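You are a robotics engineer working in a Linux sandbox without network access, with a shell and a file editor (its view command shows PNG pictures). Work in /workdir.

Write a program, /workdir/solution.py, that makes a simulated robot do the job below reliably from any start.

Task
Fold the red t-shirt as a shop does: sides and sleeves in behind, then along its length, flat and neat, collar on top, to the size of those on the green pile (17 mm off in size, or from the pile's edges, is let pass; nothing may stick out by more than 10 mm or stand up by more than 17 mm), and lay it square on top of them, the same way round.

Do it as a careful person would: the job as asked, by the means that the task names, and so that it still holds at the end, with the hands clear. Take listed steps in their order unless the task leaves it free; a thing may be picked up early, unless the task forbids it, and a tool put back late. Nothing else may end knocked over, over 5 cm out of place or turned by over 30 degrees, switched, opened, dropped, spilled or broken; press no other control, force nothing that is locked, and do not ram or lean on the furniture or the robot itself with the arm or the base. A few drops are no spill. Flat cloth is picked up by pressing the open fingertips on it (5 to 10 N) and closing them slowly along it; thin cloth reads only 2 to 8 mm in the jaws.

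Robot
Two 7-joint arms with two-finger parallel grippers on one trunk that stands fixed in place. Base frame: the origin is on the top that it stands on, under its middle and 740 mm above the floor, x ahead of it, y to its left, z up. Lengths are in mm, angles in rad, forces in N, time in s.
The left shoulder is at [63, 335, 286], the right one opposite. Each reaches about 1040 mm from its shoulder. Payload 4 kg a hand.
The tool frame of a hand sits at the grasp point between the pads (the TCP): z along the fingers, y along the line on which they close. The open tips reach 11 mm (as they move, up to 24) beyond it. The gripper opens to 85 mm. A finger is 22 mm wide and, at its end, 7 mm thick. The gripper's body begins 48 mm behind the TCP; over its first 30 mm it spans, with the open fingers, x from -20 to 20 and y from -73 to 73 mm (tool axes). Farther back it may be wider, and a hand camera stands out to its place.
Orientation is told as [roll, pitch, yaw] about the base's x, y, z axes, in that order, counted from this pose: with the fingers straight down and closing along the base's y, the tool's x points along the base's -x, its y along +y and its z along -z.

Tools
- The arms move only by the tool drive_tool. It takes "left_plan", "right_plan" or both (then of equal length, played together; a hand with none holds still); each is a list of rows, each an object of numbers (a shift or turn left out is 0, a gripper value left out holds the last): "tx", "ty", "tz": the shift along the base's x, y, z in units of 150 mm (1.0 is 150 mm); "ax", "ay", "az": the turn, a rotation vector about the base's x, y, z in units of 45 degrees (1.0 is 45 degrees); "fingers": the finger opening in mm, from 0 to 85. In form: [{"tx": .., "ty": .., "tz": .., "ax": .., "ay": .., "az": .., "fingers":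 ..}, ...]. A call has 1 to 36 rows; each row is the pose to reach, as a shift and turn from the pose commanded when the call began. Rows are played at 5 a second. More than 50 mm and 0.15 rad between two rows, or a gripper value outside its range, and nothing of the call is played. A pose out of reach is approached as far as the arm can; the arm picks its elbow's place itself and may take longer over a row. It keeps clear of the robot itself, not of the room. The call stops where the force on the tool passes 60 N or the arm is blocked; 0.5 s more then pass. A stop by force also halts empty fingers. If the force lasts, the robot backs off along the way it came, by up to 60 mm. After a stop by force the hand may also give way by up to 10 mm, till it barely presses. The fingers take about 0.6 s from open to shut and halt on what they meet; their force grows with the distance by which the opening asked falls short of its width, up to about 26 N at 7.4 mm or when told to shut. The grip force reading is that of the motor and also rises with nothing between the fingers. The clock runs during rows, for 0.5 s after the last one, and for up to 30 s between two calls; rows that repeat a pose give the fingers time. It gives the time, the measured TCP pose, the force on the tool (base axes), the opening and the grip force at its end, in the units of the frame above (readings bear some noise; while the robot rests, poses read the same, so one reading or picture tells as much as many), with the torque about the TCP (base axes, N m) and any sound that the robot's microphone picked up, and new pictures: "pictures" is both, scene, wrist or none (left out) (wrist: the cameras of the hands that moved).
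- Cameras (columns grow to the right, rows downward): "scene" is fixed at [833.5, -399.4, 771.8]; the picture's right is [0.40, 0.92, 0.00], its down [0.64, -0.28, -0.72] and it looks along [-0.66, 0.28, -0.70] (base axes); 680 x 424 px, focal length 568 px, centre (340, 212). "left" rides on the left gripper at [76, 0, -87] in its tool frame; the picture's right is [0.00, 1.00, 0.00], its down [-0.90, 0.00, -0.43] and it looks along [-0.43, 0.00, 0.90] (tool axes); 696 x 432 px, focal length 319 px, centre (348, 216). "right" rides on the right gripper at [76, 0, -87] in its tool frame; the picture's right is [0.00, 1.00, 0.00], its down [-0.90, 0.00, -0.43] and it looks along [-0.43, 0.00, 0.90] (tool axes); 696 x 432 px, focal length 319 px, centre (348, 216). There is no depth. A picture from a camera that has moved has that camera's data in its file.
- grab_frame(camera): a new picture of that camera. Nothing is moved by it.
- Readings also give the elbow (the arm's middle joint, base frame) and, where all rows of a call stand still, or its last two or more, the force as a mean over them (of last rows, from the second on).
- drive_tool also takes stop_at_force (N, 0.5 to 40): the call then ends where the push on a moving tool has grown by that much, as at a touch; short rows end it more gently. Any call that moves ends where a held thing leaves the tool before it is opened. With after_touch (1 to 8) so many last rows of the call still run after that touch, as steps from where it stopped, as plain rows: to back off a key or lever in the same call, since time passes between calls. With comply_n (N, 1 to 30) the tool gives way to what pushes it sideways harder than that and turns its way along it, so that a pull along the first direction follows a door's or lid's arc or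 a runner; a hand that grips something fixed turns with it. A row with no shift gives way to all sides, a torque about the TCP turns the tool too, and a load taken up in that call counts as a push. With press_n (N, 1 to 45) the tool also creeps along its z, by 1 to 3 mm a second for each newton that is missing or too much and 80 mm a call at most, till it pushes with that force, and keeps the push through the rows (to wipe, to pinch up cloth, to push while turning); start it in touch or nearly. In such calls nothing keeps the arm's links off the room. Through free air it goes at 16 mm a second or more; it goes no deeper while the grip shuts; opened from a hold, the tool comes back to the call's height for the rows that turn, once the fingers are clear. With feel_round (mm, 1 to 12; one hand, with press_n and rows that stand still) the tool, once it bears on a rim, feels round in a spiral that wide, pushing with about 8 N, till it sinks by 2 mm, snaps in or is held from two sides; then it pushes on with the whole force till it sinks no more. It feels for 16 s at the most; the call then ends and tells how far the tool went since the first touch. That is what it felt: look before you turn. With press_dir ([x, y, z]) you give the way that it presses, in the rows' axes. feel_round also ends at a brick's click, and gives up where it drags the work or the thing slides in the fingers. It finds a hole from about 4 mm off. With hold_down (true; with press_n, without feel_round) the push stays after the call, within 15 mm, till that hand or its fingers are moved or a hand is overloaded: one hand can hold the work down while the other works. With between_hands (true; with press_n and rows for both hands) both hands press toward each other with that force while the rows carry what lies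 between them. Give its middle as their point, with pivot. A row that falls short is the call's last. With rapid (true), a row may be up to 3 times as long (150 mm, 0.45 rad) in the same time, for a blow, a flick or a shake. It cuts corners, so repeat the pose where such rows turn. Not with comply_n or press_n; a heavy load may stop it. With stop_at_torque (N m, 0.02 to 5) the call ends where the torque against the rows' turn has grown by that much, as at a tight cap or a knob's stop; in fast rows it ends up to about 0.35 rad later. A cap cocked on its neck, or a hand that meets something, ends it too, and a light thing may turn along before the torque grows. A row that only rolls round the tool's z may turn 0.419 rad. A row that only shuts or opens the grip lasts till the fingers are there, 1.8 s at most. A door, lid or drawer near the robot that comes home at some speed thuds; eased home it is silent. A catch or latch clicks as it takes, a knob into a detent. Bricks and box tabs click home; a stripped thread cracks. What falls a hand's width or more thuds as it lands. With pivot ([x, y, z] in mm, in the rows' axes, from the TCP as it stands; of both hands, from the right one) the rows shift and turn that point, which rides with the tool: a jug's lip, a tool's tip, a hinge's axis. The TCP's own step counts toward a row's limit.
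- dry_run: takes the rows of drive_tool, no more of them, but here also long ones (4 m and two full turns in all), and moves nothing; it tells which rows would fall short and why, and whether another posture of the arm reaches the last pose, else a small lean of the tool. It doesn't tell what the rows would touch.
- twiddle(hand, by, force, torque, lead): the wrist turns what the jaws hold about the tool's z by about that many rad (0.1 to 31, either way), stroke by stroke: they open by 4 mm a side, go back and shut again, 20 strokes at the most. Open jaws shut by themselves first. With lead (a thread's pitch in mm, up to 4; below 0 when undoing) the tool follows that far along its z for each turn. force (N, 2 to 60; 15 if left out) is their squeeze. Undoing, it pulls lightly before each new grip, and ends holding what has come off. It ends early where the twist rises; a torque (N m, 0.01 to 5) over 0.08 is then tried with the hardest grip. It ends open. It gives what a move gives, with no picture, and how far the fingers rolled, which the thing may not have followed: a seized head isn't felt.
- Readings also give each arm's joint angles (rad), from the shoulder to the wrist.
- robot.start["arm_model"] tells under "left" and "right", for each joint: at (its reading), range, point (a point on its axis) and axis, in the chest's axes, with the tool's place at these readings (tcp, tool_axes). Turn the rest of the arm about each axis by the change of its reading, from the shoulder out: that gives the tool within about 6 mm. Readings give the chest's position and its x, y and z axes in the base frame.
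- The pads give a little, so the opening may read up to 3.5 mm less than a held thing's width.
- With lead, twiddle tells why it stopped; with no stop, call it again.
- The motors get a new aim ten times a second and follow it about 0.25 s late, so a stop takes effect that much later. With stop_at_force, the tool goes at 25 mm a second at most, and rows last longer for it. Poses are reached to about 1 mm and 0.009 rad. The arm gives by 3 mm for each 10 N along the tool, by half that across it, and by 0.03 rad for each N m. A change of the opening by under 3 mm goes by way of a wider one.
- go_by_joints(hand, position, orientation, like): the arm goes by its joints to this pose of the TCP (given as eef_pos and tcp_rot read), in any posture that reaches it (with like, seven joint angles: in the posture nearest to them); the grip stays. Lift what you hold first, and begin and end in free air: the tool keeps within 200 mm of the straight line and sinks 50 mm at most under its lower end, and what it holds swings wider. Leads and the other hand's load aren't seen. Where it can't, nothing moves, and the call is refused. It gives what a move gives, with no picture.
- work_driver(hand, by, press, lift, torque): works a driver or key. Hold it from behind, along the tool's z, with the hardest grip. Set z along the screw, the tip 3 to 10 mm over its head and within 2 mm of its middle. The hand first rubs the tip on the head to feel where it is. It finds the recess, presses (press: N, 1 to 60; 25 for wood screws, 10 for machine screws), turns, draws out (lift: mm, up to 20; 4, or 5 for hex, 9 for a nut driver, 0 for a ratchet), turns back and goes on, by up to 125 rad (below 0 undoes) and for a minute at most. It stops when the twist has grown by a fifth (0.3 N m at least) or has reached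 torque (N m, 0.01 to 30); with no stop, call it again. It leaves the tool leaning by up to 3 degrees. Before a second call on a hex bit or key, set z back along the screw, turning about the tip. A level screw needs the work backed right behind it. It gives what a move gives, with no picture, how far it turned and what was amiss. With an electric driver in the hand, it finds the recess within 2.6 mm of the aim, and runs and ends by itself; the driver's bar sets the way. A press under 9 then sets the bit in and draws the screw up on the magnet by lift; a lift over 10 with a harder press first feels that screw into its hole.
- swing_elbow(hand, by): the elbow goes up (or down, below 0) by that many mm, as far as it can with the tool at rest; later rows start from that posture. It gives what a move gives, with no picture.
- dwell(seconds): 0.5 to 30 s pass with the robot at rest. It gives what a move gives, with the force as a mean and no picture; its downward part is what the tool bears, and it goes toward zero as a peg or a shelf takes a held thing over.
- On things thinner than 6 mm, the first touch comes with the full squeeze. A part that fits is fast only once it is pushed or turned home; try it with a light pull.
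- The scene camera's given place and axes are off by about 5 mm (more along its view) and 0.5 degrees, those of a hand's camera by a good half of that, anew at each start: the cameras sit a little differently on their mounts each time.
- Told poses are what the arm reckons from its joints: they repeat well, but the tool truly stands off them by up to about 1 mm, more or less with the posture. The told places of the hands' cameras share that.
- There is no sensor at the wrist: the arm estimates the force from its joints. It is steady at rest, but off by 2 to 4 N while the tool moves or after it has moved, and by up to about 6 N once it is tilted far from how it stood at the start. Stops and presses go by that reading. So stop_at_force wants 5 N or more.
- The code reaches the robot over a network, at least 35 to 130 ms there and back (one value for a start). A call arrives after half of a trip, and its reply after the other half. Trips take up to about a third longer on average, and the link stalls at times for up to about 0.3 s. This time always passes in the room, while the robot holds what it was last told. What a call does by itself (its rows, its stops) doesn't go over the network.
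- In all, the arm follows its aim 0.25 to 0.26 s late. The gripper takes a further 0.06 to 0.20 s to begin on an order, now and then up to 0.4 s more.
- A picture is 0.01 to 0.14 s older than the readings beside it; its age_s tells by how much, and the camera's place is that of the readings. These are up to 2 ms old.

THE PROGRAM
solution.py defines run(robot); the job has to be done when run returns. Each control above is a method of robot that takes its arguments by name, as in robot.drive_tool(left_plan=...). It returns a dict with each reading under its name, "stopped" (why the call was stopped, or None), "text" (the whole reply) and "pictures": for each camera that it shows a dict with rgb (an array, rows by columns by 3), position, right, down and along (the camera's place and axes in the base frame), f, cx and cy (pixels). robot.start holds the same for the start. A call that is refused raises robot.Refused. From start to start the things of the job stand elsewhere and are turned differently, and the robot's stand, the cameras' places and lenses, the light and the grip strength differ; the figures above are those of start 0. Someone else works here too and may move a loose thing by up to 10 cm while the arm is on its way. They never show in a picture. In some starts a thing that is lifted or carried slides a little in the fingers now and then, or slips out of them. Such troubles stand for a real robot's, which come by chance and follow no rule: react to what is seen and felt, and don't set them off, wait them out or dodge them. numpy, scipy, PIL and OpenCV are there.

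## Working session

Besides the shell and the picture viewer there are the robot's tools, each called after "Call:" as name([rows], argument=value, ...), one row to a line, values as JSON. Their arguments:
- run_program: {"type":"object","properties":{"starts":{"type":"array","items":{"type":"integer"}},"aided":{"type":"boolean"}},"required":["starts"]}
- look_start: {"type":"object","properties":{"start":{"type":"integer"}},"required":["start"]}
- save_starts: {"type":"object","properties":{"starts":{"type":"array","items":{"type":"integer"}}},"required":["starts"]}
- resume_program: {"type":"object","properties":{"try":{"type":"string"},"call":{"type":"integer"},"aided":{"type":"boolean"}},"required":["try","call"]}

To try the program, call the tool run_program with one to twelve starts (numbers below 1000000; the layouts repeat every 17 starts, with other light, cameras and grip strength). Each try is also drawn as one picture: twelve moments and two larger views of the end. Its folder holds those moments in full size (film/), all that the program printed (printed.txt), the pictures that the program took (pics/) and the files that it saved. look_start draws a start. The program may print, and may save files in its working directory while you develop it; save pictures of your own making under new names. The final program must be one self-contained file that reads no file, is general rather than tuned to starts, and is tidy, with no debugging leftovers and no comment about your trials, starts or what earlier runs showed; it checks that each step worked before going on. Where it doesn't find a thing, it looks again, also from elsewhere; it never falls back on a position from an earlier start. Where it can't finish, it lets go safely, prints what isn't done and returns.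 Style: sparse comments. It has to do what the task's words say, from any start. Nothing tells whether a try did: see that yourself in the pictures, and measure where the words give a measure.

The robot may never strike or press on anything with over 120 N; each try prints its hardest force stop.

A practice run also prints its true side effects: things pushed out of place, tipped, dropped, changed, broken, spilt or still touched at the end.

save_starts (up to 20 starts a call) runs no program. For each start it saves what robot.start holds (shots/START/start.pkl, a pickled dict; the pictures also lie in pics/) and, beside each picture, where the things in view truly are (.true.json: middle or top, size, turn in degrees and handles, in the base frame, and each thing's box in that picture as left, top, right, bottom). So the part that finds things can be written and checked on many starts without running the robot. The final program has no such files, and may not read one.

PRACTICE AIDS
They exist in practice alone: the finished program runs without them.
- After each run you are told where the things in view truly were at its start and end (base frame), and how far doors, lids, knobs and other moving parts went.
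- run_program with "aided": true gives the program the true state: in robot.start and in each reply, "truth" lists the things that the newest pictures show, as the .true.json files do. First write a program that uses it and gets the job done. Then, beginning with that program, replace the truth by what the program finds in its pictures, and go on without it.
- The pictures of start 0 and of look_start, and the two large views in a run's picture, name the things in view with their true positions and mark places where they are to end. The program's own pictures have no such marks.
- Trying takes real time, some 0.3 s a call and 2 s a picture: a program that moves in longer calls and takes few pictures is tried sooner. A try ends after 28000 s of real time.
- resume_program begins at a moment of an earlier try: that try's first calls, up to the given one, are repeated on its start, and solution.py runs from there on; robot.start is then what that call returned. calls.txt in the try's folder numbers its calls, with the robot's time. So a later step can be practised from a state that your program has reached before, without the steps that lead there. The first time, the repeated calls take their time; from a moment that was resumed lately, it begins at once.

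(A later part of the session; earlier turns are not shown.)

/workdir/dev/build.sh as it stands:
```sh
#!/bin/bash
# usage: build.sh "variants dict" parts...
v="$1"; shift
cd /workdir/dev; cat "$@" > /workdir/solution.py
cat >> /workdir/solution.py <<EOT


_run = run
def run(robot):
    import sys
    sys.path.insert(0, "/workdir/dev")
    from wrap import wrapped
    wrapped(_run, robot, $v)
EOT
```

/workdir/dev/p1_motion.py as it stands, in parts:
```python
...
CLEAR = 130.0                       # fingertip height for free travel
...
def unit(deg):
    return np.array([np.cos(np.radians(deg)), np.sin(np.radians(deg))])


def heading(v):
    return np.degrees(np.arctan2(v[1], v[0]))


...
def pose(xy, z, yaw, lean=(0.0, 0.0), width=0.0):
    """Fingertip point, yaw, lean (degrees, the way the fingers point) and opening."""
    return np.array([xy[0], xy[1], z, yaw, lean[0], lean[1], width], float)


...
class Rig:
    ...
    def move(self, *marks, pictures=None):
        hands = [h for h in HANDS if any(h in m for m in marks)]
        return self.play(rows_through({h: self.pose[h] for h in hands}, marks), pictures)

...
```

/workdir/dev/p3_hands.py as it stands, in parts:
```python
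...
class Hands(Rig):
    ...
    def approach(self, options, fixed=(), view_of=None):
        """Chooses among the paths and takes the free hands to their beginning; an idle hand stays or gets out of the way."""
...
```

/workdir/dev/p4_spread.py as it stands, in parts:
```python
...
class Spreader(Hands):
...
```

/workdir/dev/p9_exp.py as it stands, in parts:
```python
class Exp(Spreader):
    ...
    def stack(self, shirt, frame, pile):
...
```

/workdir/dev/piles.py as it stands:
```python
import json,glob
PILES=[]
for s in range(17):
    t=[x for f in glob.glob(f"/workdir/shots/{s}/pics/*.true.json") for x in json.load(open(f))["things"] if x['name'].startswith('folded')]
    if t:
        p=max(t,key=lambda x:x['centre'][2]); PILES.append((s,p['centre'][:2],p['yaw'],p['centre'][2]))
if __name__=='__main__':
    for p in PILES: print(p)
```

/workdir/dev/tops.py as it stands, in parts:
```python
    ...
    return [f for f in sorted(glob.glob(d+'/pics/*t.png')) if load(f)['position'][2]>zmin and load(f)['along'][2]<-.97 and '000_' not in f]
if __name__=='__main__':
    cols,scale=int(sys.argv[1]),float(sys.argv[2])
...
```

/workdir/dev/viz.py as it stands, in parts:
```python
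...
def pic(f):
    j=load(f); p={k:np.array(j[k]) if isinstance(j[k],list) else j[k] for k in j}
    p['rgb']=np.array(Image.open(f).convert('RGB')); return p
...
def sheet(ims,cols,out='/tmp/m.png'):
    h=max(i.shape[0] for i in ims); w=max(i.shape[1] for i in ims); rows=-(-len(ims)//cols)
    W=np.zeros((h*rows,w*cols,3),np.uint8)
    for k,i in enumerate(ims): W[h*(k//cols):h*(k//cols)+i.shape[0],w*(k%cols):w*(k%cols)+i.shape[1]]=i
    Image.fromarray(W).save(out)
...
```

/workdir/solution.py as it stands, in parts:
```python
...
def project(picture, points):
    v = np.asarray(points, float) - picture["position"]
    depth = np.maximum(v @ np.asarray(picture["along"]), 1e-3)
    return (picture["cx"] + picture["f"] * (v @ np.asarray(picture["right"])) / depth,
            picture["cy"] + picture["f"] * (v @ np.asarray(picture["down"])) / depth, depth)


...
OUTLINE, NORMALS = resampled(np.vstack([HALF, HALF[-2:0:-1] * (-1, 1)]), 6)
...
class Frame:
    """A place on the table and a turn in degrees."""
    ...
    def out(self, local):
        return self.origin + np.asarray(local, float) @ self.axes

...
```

View /tmp/m.png

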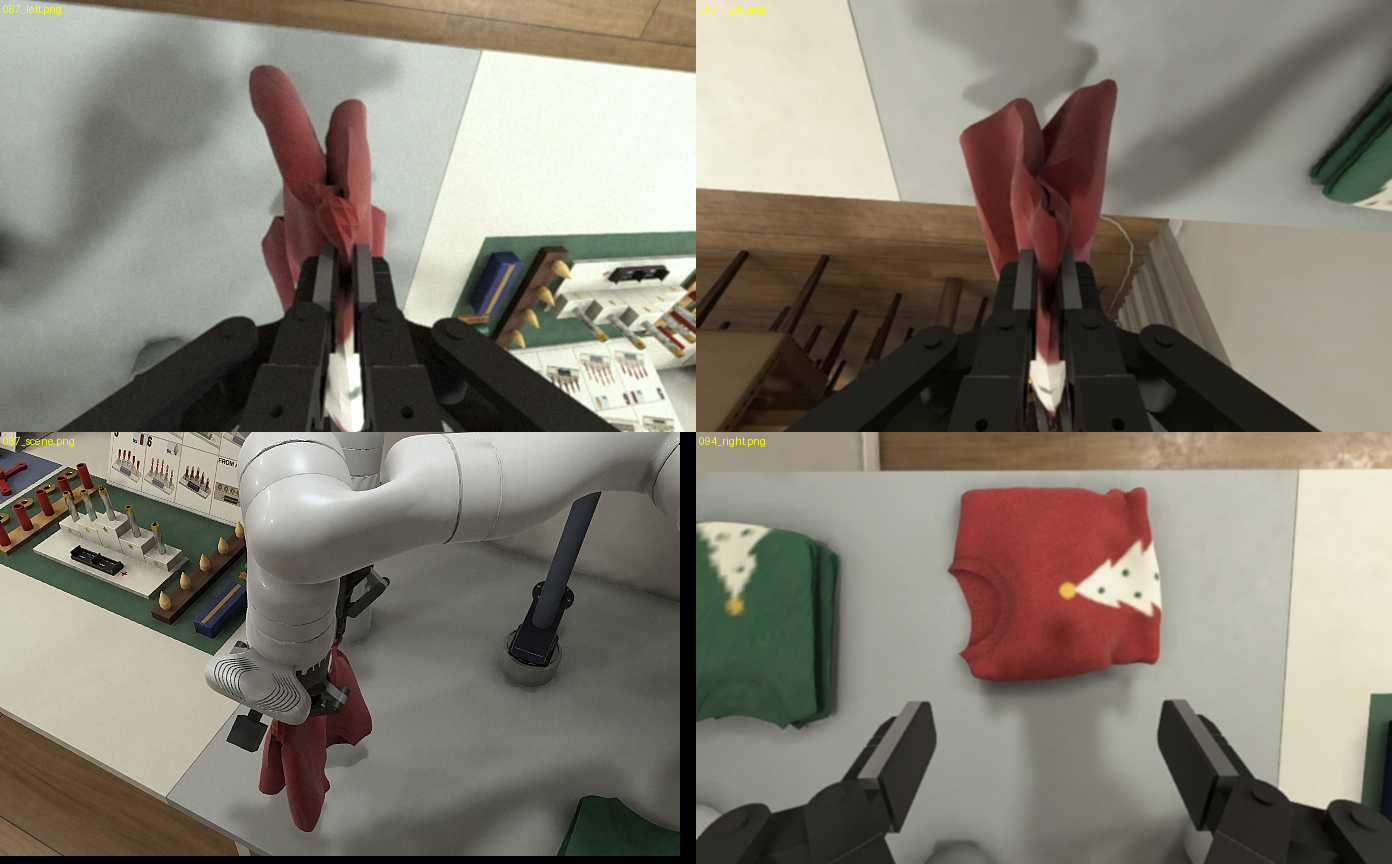

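```bash
cd /workdir/dev; cat > meas.py <<'E'
import sys, viz, cv2, numpy as np
from scipy import ndimage
def measure(f,z,scale=2,R=170):
    p=viz.pic(f)
    im,px=viz.top(f,z=z,box=(60,600,-520,460),scale=1,grid=0)
    r,g,b=im.astype(float).transpose(2,0,1)
    m=(r>1.5*g+4)&(r>1.45*b+4)&(g-b<.25*(r-b))
    n,l,st,_=cv2.connectedComponentsWithStats(cv2.morphologyEx(m.astype(np.uint8),cv2.MORPH_OPEN,np.ones((4,4))))
    m=l==1+st[1:,4].argmax()
    P=np.argwhere(m); P=np.c_[600-P[:,0],460-P[:,1]].astype(np.float32)
    (cx,cy),(a,b_),ang=cv2.minAreaRect(P)
    im,px=viz.top(f,z=z,box=(cx-R,cx+R,cy-R,cy+R),scale=scale,grid=0)
    cv2.polylines(im,[np.array([px(q) for q in cv2.boxPoints(((cx,cy),(a,b_),ang))])],True,(255,255,0),1)
    t="%.0f x %.0f at (%.0f,%.0f) %.0f"%(min(a,b_),max(a,b_),cx,cy,ang)
    cv2.putText(im,t,(4,30),0,.55,(0,0,255),1); print(f,t)
    return im
if __name__=='__main__':
    viz.sheet([measure(f,float(sys.argv[2]),1.6) for f in sys.argv[3:]],int(sys.argv[1]))
E
python3 meas.py 2 14 ../runs/016_start26/pics/094_right.png
```

```text
../runs/016_start26/pics/094_right.png 218 x 233 at (372,-123) 6
```

Call:
resume_program(try="009_start26", call=52, aided=true)

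```text
start 26: the program ran to its end; ended at 238 s after 13 calls; force stops 0; side effects: none; picture: runs/017_start26/film.png
truly, at the start (base frame, mm): red t-shirt middle [282.0, -39.0, 26.0], its own corners (two of the hem, then the upper outer ends) [[265.0, -30.0, 1.0], [291.0, -92.0, 1.0], [308.0, -130.0, 5.0], [226.0, 42.0, 1.0]], the middle of its top edge [267.0, -153.0, 1.0], 24% lying open; folded t-shirt middle [324.0, 226.0, 31.0], turned 85.0 degrees; folded t-shirt middle [314.0, 228.0, 10.0], turned 82.0 degrees; battery cover middle [147.0, -550.0, 16.0], turned 180.0 degrees
truly, at the end (base frame, mm): red t-shirt middle [370.0, -136.0, 16.0], its own corners (two of the hem, then the upper outer ends) [[342.0, -99.0, 10.0], [409.0, -65.0, 11.0], [357.0, -94.0, 1.0], [379.0, -84.0, 16.0]], the middle of its top edge [342.0, -26.0, 2.0], 29% lying open; folded t-shirt middle [324.0, 226.0, 31.0], turned 85.0 degrees; folded t-shirt middle [314.0, 228.0, 10.0], turned 82.0 degrees
```

```bash
cd /workdir/dev; grep "^#[4-9] " ../runs/017_start26/log.txt | cut -c1-200; python3 meas.py 3 14 ../runs/009_start26/pics/074_right.png ../runs/016_start26/pics/094_right.png ../runs/017_start26/pics/094_right.png
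```

```text
#4 drive t202.1 r18 | l [434, -209, 81] F[0, 0, -1] w43.6/0 | r [323, -220, 82] F[-1, 0, 2] w44.0/0 pics:right,left
#5 drive t203.5 r23 | l [433, -210, 28] F[-2, 0, 4] w44.0/0 | r [323, -220, 27] F[-2, 0, 5] w44.0/0
#6 drive t211.4 r89 | l [434, -210, 30] F[-1, -2, 3] w8.0/7 | r [323, -220, 30] F[0, 1, 4] w7.2/20
#7 drive t213.4 r107 | l [434, -203, 281] F[-1, 1, -2] w7.2/5 | r [315, -220, 280] F[1, 0, 2] w6.8/21 pics:scene,right,left
#8 drive t215.5 r120 | l [417, 3, 242] F[-3, 1, 0] w6.8/4 | r [294, -7, 242] F[-1, 1, 0] w6.8/21
#9 drive t218.2 r137 | l [432, -210, 44] F[-3, 2, 0] w6.8/5 | r [325, -228, 43] F[0, 1, 2] w6.8/20
../runs/009_start26/pics/074_right.png 193 x 433 at (371,-202) 5
../runs/016_start26/pics/094_right.png 218 x 233 at (372,-123) 6Traceback (most recent call last):
  File "/workdir/dev/meas.py", line 18, in <module>
    viz.sheet([measure(f,float(sys.argv[2]),1.6) for f in sys.argv[3:]],int(sys.argv[1]))
               ~~~~~~~^^^^^^^^^^^^^^^^^^^^^^^^^^
  File "/workdir/dev/meas.py", line 4, in measure
    p=viz.pic(f)
  File "/workdir/dev/viz.py", line 8, in pic
    j=load(f); p={k:np.array(j[k]) if isinstance(j[k],list) else j[k] for k in j}
  File "/workdir/dev/viz.py", line 5, in load
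    j=json.load(open(f.replace('.png','.json')))
                ~~~~^^^^^^^^^^^^^^^^^^^^^^^^^^^
FileNotFoundError: [Errno 2] No such file or directory: '../runs/017_start26/pics/094_right.json'
```

View /tmp/m.png

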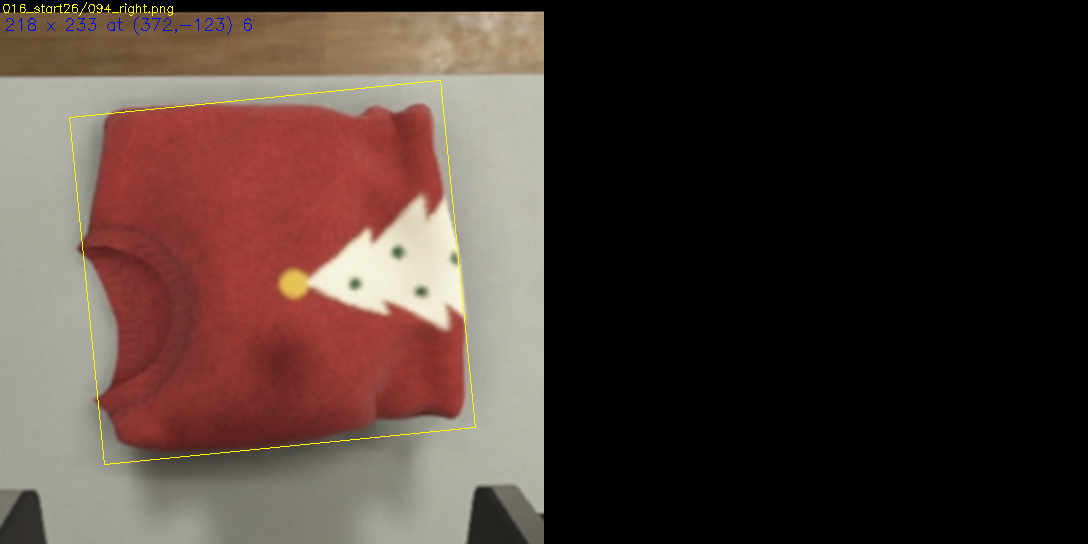

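```bash
cd /workdir/dev; python3 meas.py 3 14 ../runs/009_start26/pics/074_right.png ../runs/016_start26/pics/094_right.png $(ls ../runs/017_start26/pics/*right.png | tail -1)
```

```text
../runs/009_start26/pics/074_right.png 193 x 433 at (371,-202) 5
../runs/016_start26/pics/094_right.png 218 x 233 at (372,-123) 6
../runs/017_start26/pics/095_right.png 205 x 231 at (369,-123) 7
```

View /tmp/m.png

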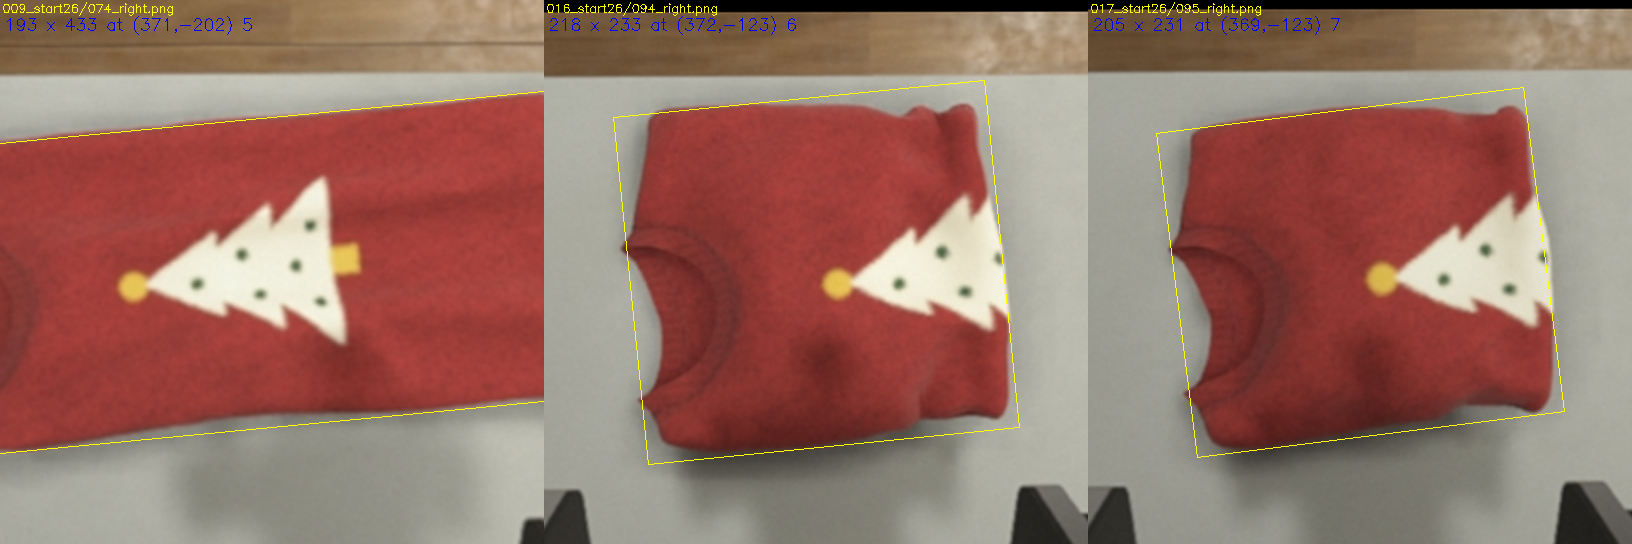

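```bash
cd /workdir/dev; grep -A1 "^#\(9\|10\) " ../runs/017_start26/log.txt | cut -c1-200; ls ../runs/017_start26/film; cat > p9_side.py <<'E'


def run(robot):
    g = Spreader(robot)
    g.var = robot.var
    for xy, yaw in (((370, -330), 90), ((260, -290), 225 - 180)):
        c = np.array([370, -130.0])
        way = unit(heading(c - xy))
        opts = [[pose(xy, z, y, 52 * way, 85) for z in (CLEAR + 10, 40)] for y in (heading(way), heading(way) - 360, heading(way) + 360)]
        paths = g.approach({"right": opts})
        g.move({"right": paths["right"][1]}, {"right": paths["right"][1]}, pictures="both")
E
./build.sh "{'all':dict(least=-25)}" p1_motion.py p2_see.py p3_hands.py p4_spread.py p9_side.py; tail -3 ../runs/017_start26/calls.txt; python3 -c "
import viz,numpy as np
p=viz.pic('../runs/017_start26/pics/095_right.png'); print(p['position'],p['along'],p['down'])"
```

```text
#9 drive t218.2 r137 | l [432, -210, 44] F[-3, 2, 0] w6.8/5 | r [325, -228, 43] F[0, 1, 2] w6.8/20
      T [[342, -100, 11], [409, -66, 12], [357, -94, 1], [380, -85, 17]] neck [342.0, -26.0, 2.0] top 41.0 open 0.27 {}
#10 drive t220.6 r147 | l [437, -210, 153] F[-2, 0, -2] w85.2/0 | r [326, -244, 152] F[-1, 0, 0] w85.2/0
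      T [[342, -99, 10], [409, -65, 11], [357, -94, 1], [379, -84, 16]] neck [342.0, -26.0, 2.0] top 42.0 open 0.29 {}
00_182s.png
01_201s.png
02_201s.png
03_211s.png
04_211s.png
05_213s.png
06_213s.png
07_225s.png
08_225s.png
09_237s.png
10_237s.png
11_238s.png
63 225.0 s go_by_joints
64 237.1 s go_by_joints
65 237.8 s drive_tool
[ 332.6 -111.   380.1] [-0.094   0.0025 -0.9956] [-0.9956 -0.0029  0.094 ]
```

Call:
resume_program(try="017_start26", call=65, aided=true)

```text
start 26: the program ran to its end; ended at 245 s after 2 calls; force stops 0; side effects: none; picture: runs/018_start26/film.png
truly, at the start (base frame, mm): red t-shirt middle [282.0, -39.0, 26.0], its own corners (two of the hem, then the upper outer ends) [[265.0, -30.0, 1.0], [291.0, -92.0, 1.0], [308.0, -130.0, 5.0], [226.0, 42.0, 1.0]], the middle of its top edge [267.0, -153.0, 1.0], 24% lying open; folded t-shirt middle [324.0, 226.0, 31.0], turned 85.0 degrees; folded t-shirt middle [314.0, 228.0, 10.0], turned 82.0 degrees; battery cover middle [147.0, -550.0, 16.0], turned 180.0 degrees
truly, at the end (base frame, mm): red t-shirt middle [370.0, -136.0, 16.0], its own corners (two of the hem, then the upper outer ends) [[342.0, -99.0, 10.0], [409.0, -65.0, 11.0], [357.0, -94.0, 1.0], [379.0, -84.0, 16.0]], the middle of its top edge [342.0, -26.0, 2.0], 29% lying open; battery cover middle [147.0, -550.0, 16.0], turned 180.0 degrees; folded t-shirt middle [324.0, 226.0, 31.0], turned 85.0 degrees; folded t-shirt middle [314.0, 228.0, 10.0], turned 82.0 degrees; battery middle [26.0, -550.0, 21.0], turned 90.0 degrees; battery rest middle [-8.0, -550.0, 6.0], turned 90.0 degrees
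', {}), **variants.get(s, {}))))
    ~~~^^^^^^^^^^^^^^^^^^^^^^^^^^^^^^^^^^^^^^^^^^^^^^^^^^^^^^^^^^^^^^^^^^^^^
  File "solution.py", line 777, in run
    paths = g.approach({"right": opts})
  File "solution.py", line 569, in approach
    raise Trouble("out of reach")
<run_path>.Trouble: out of reach
```

```bash
cd /workdir/dev; ls ../runs/018_start26/pics; python3 - <<'E'
import viz,numpy as np,glob,cv2
from PIL import Image
f=sorted(glob.glob('../runs/018_start26/pics/*right.png'))[-1]; p=viz.pic(f); print(p['position'],p['along'])
im=cv2.resize(p['rgb'],None,fx=2,fy=2,interpolation=cv2.INTER_CUBIC)
def pr(x):
    v=np.array(x,float)-p['position']; d=v@p['along']; return int(2*(p['cx']+p['f']*v@p['right']/d)),int(2*(p['cy']+p['f']*v@p['down']/d))
for z in (0,20,40):
    cv2.line(im,pr((470,-222,z)),pr((285,-243,z)),(0,255,255),1)
Image.fromarray(im).save('/tmp/m.png')
E
```

```text
096_right.json
096_right.png
098_right.json
098_right.png
098_scene.json
098_scene.png
[ 369.1 -465.1   48.2] [-0.0028  0.9764 -0.216 ]
```

View /tmp/m.png

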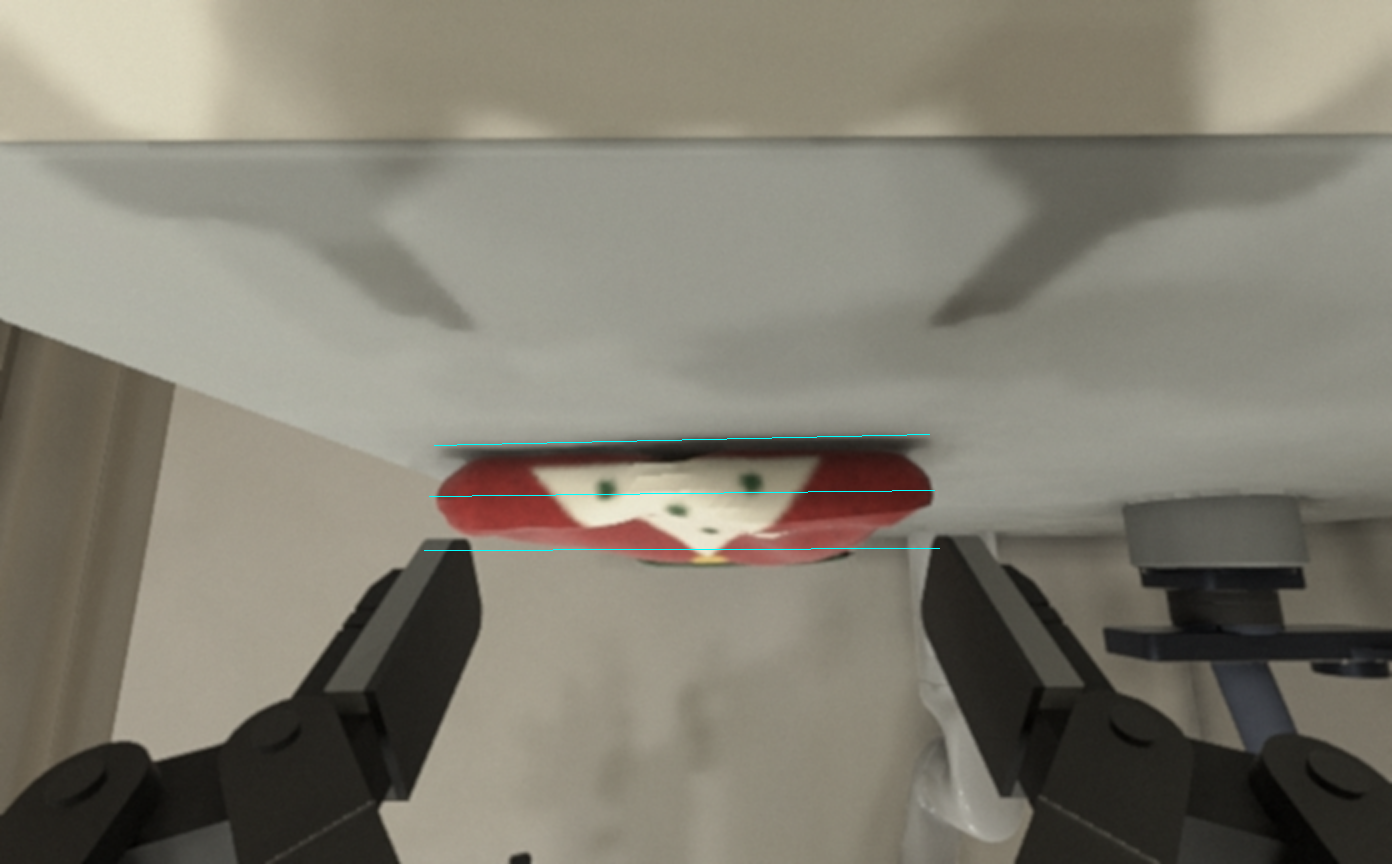

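```bash
cd /workdir/dev; python3 piles.py; cat > t8.py <<'E'
import sys; sys.path.insert(0,'/workdir')
import viz, numpy as np, cv2, solution as S
from solution import *
from PIL import Image
def local(f,fr,z=5,box=(-260,260,-20,460),sc=1.6):
    p=viz.pic(f)
    us=np.arange(box[0],box[1],1/sc); vs=np.arange(box[2],box[3],1/sc)
    P=fr.out(np.stack(np.meshgrid(us,vs),-1)); u,v,_=project(p,np.concatenate([P,np.full(P.shape[:2]+(1,),z)],-1))
    im=cv2.remap(p['rgb'],(u-.5).astype(np.float32),(v-.5).astype(np.float32),cv2.INTER_CUBIC).copy()
    px=lambda q:(int((q[0]-box[0])*sc),int((q[1]-box[2])*sc))
    for a in range(-250,260,50):
        for b in range(0,460,50): cv2.drawMarker(im,px((a,b)),(0,255,255),cv2.MARKER_CROSS,6,1)
    for q in OUTLINE: cv2.circle(im,px(q),1,(0,0,255),-1)
    return im
if __name__=='__main__':
    viz.sheet([local('../runs/014_start26/pics/063_right.png',Frame((224.2,-19.4),190.67)),local('../runs/014_start26/pics/048_right.png',Frame((254,-19),193))],2)
E
python3 t8.py; head -8 ../runs/014_start26/log.txt | cut -c1-200
```

```text
(0, [302.0, 251.0], 65.0, 31.0)
(1, [326.0, 261.0], 100.0, 31.0)
(3, [326.0, 131.0], 91.0, 31.0)
(4, [328.0, 141.0], 73.0, 31.0)
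(6, [375.0, 181.0], 66.0, 31.0)
(7, [268.0, 183.0], 74.0, 31.0)
(8, [303.0, 195.0], 104.0, 31.0)
(9, [324.0, 226.0], 85.0, 31.0)
(10, [322.0, 205.0], 110.0, 31.0)
(11, [301.0, 268.0], 117.0, 31.0)
(12, [273.0, 222.0], 90.0, 31.0)
(13, [377.0, 149.0], 85.0, 31.0)
(14, [308.0, 216.0], 121.0, 31.0)
(15, [329.0, 129.0], 83.0, 31.0)
(16, [345.0, 271.0], 85.0, 31.0)
approach clear 77 {'right': array([ 1.1, -0.4,  0. ,  1.9,  0.3,  1.5, -1.1])}
#1 go_by t111.6 r1 | r [227, -209, 402] F[0, 0, 2] w85.2/0
#2 drive t112.4 r2 | r [227, -209, 402] F[0, 0, 2] w85.2/0 pics:right
frame [246.7 -27.4] 195.76156416814646 0.6898395721925134
approach clear 7 {'left': array([ 0.3,  0.7, -1. ,  1.7,  0.7,  1.1, -0.2]), 'right': array([-0.2,  0.4,  0. ,  1.9, -0. ,  0.8, -1.1])}
#3 go_by t117.3 r6 | l [343, -30, 154] F[1, 1, -1] w85.2/0
      T [[214, -475, 12], [510, -405, 3], [443, -103, 1], [123, -164, 1]] neck [254.0, -35.0, 2.0] top 31.0 open 0.92 {}
#4 go_by t121.3 r8 | r [449, -407, 153] F[0, -1, 3] w85.2/0
```

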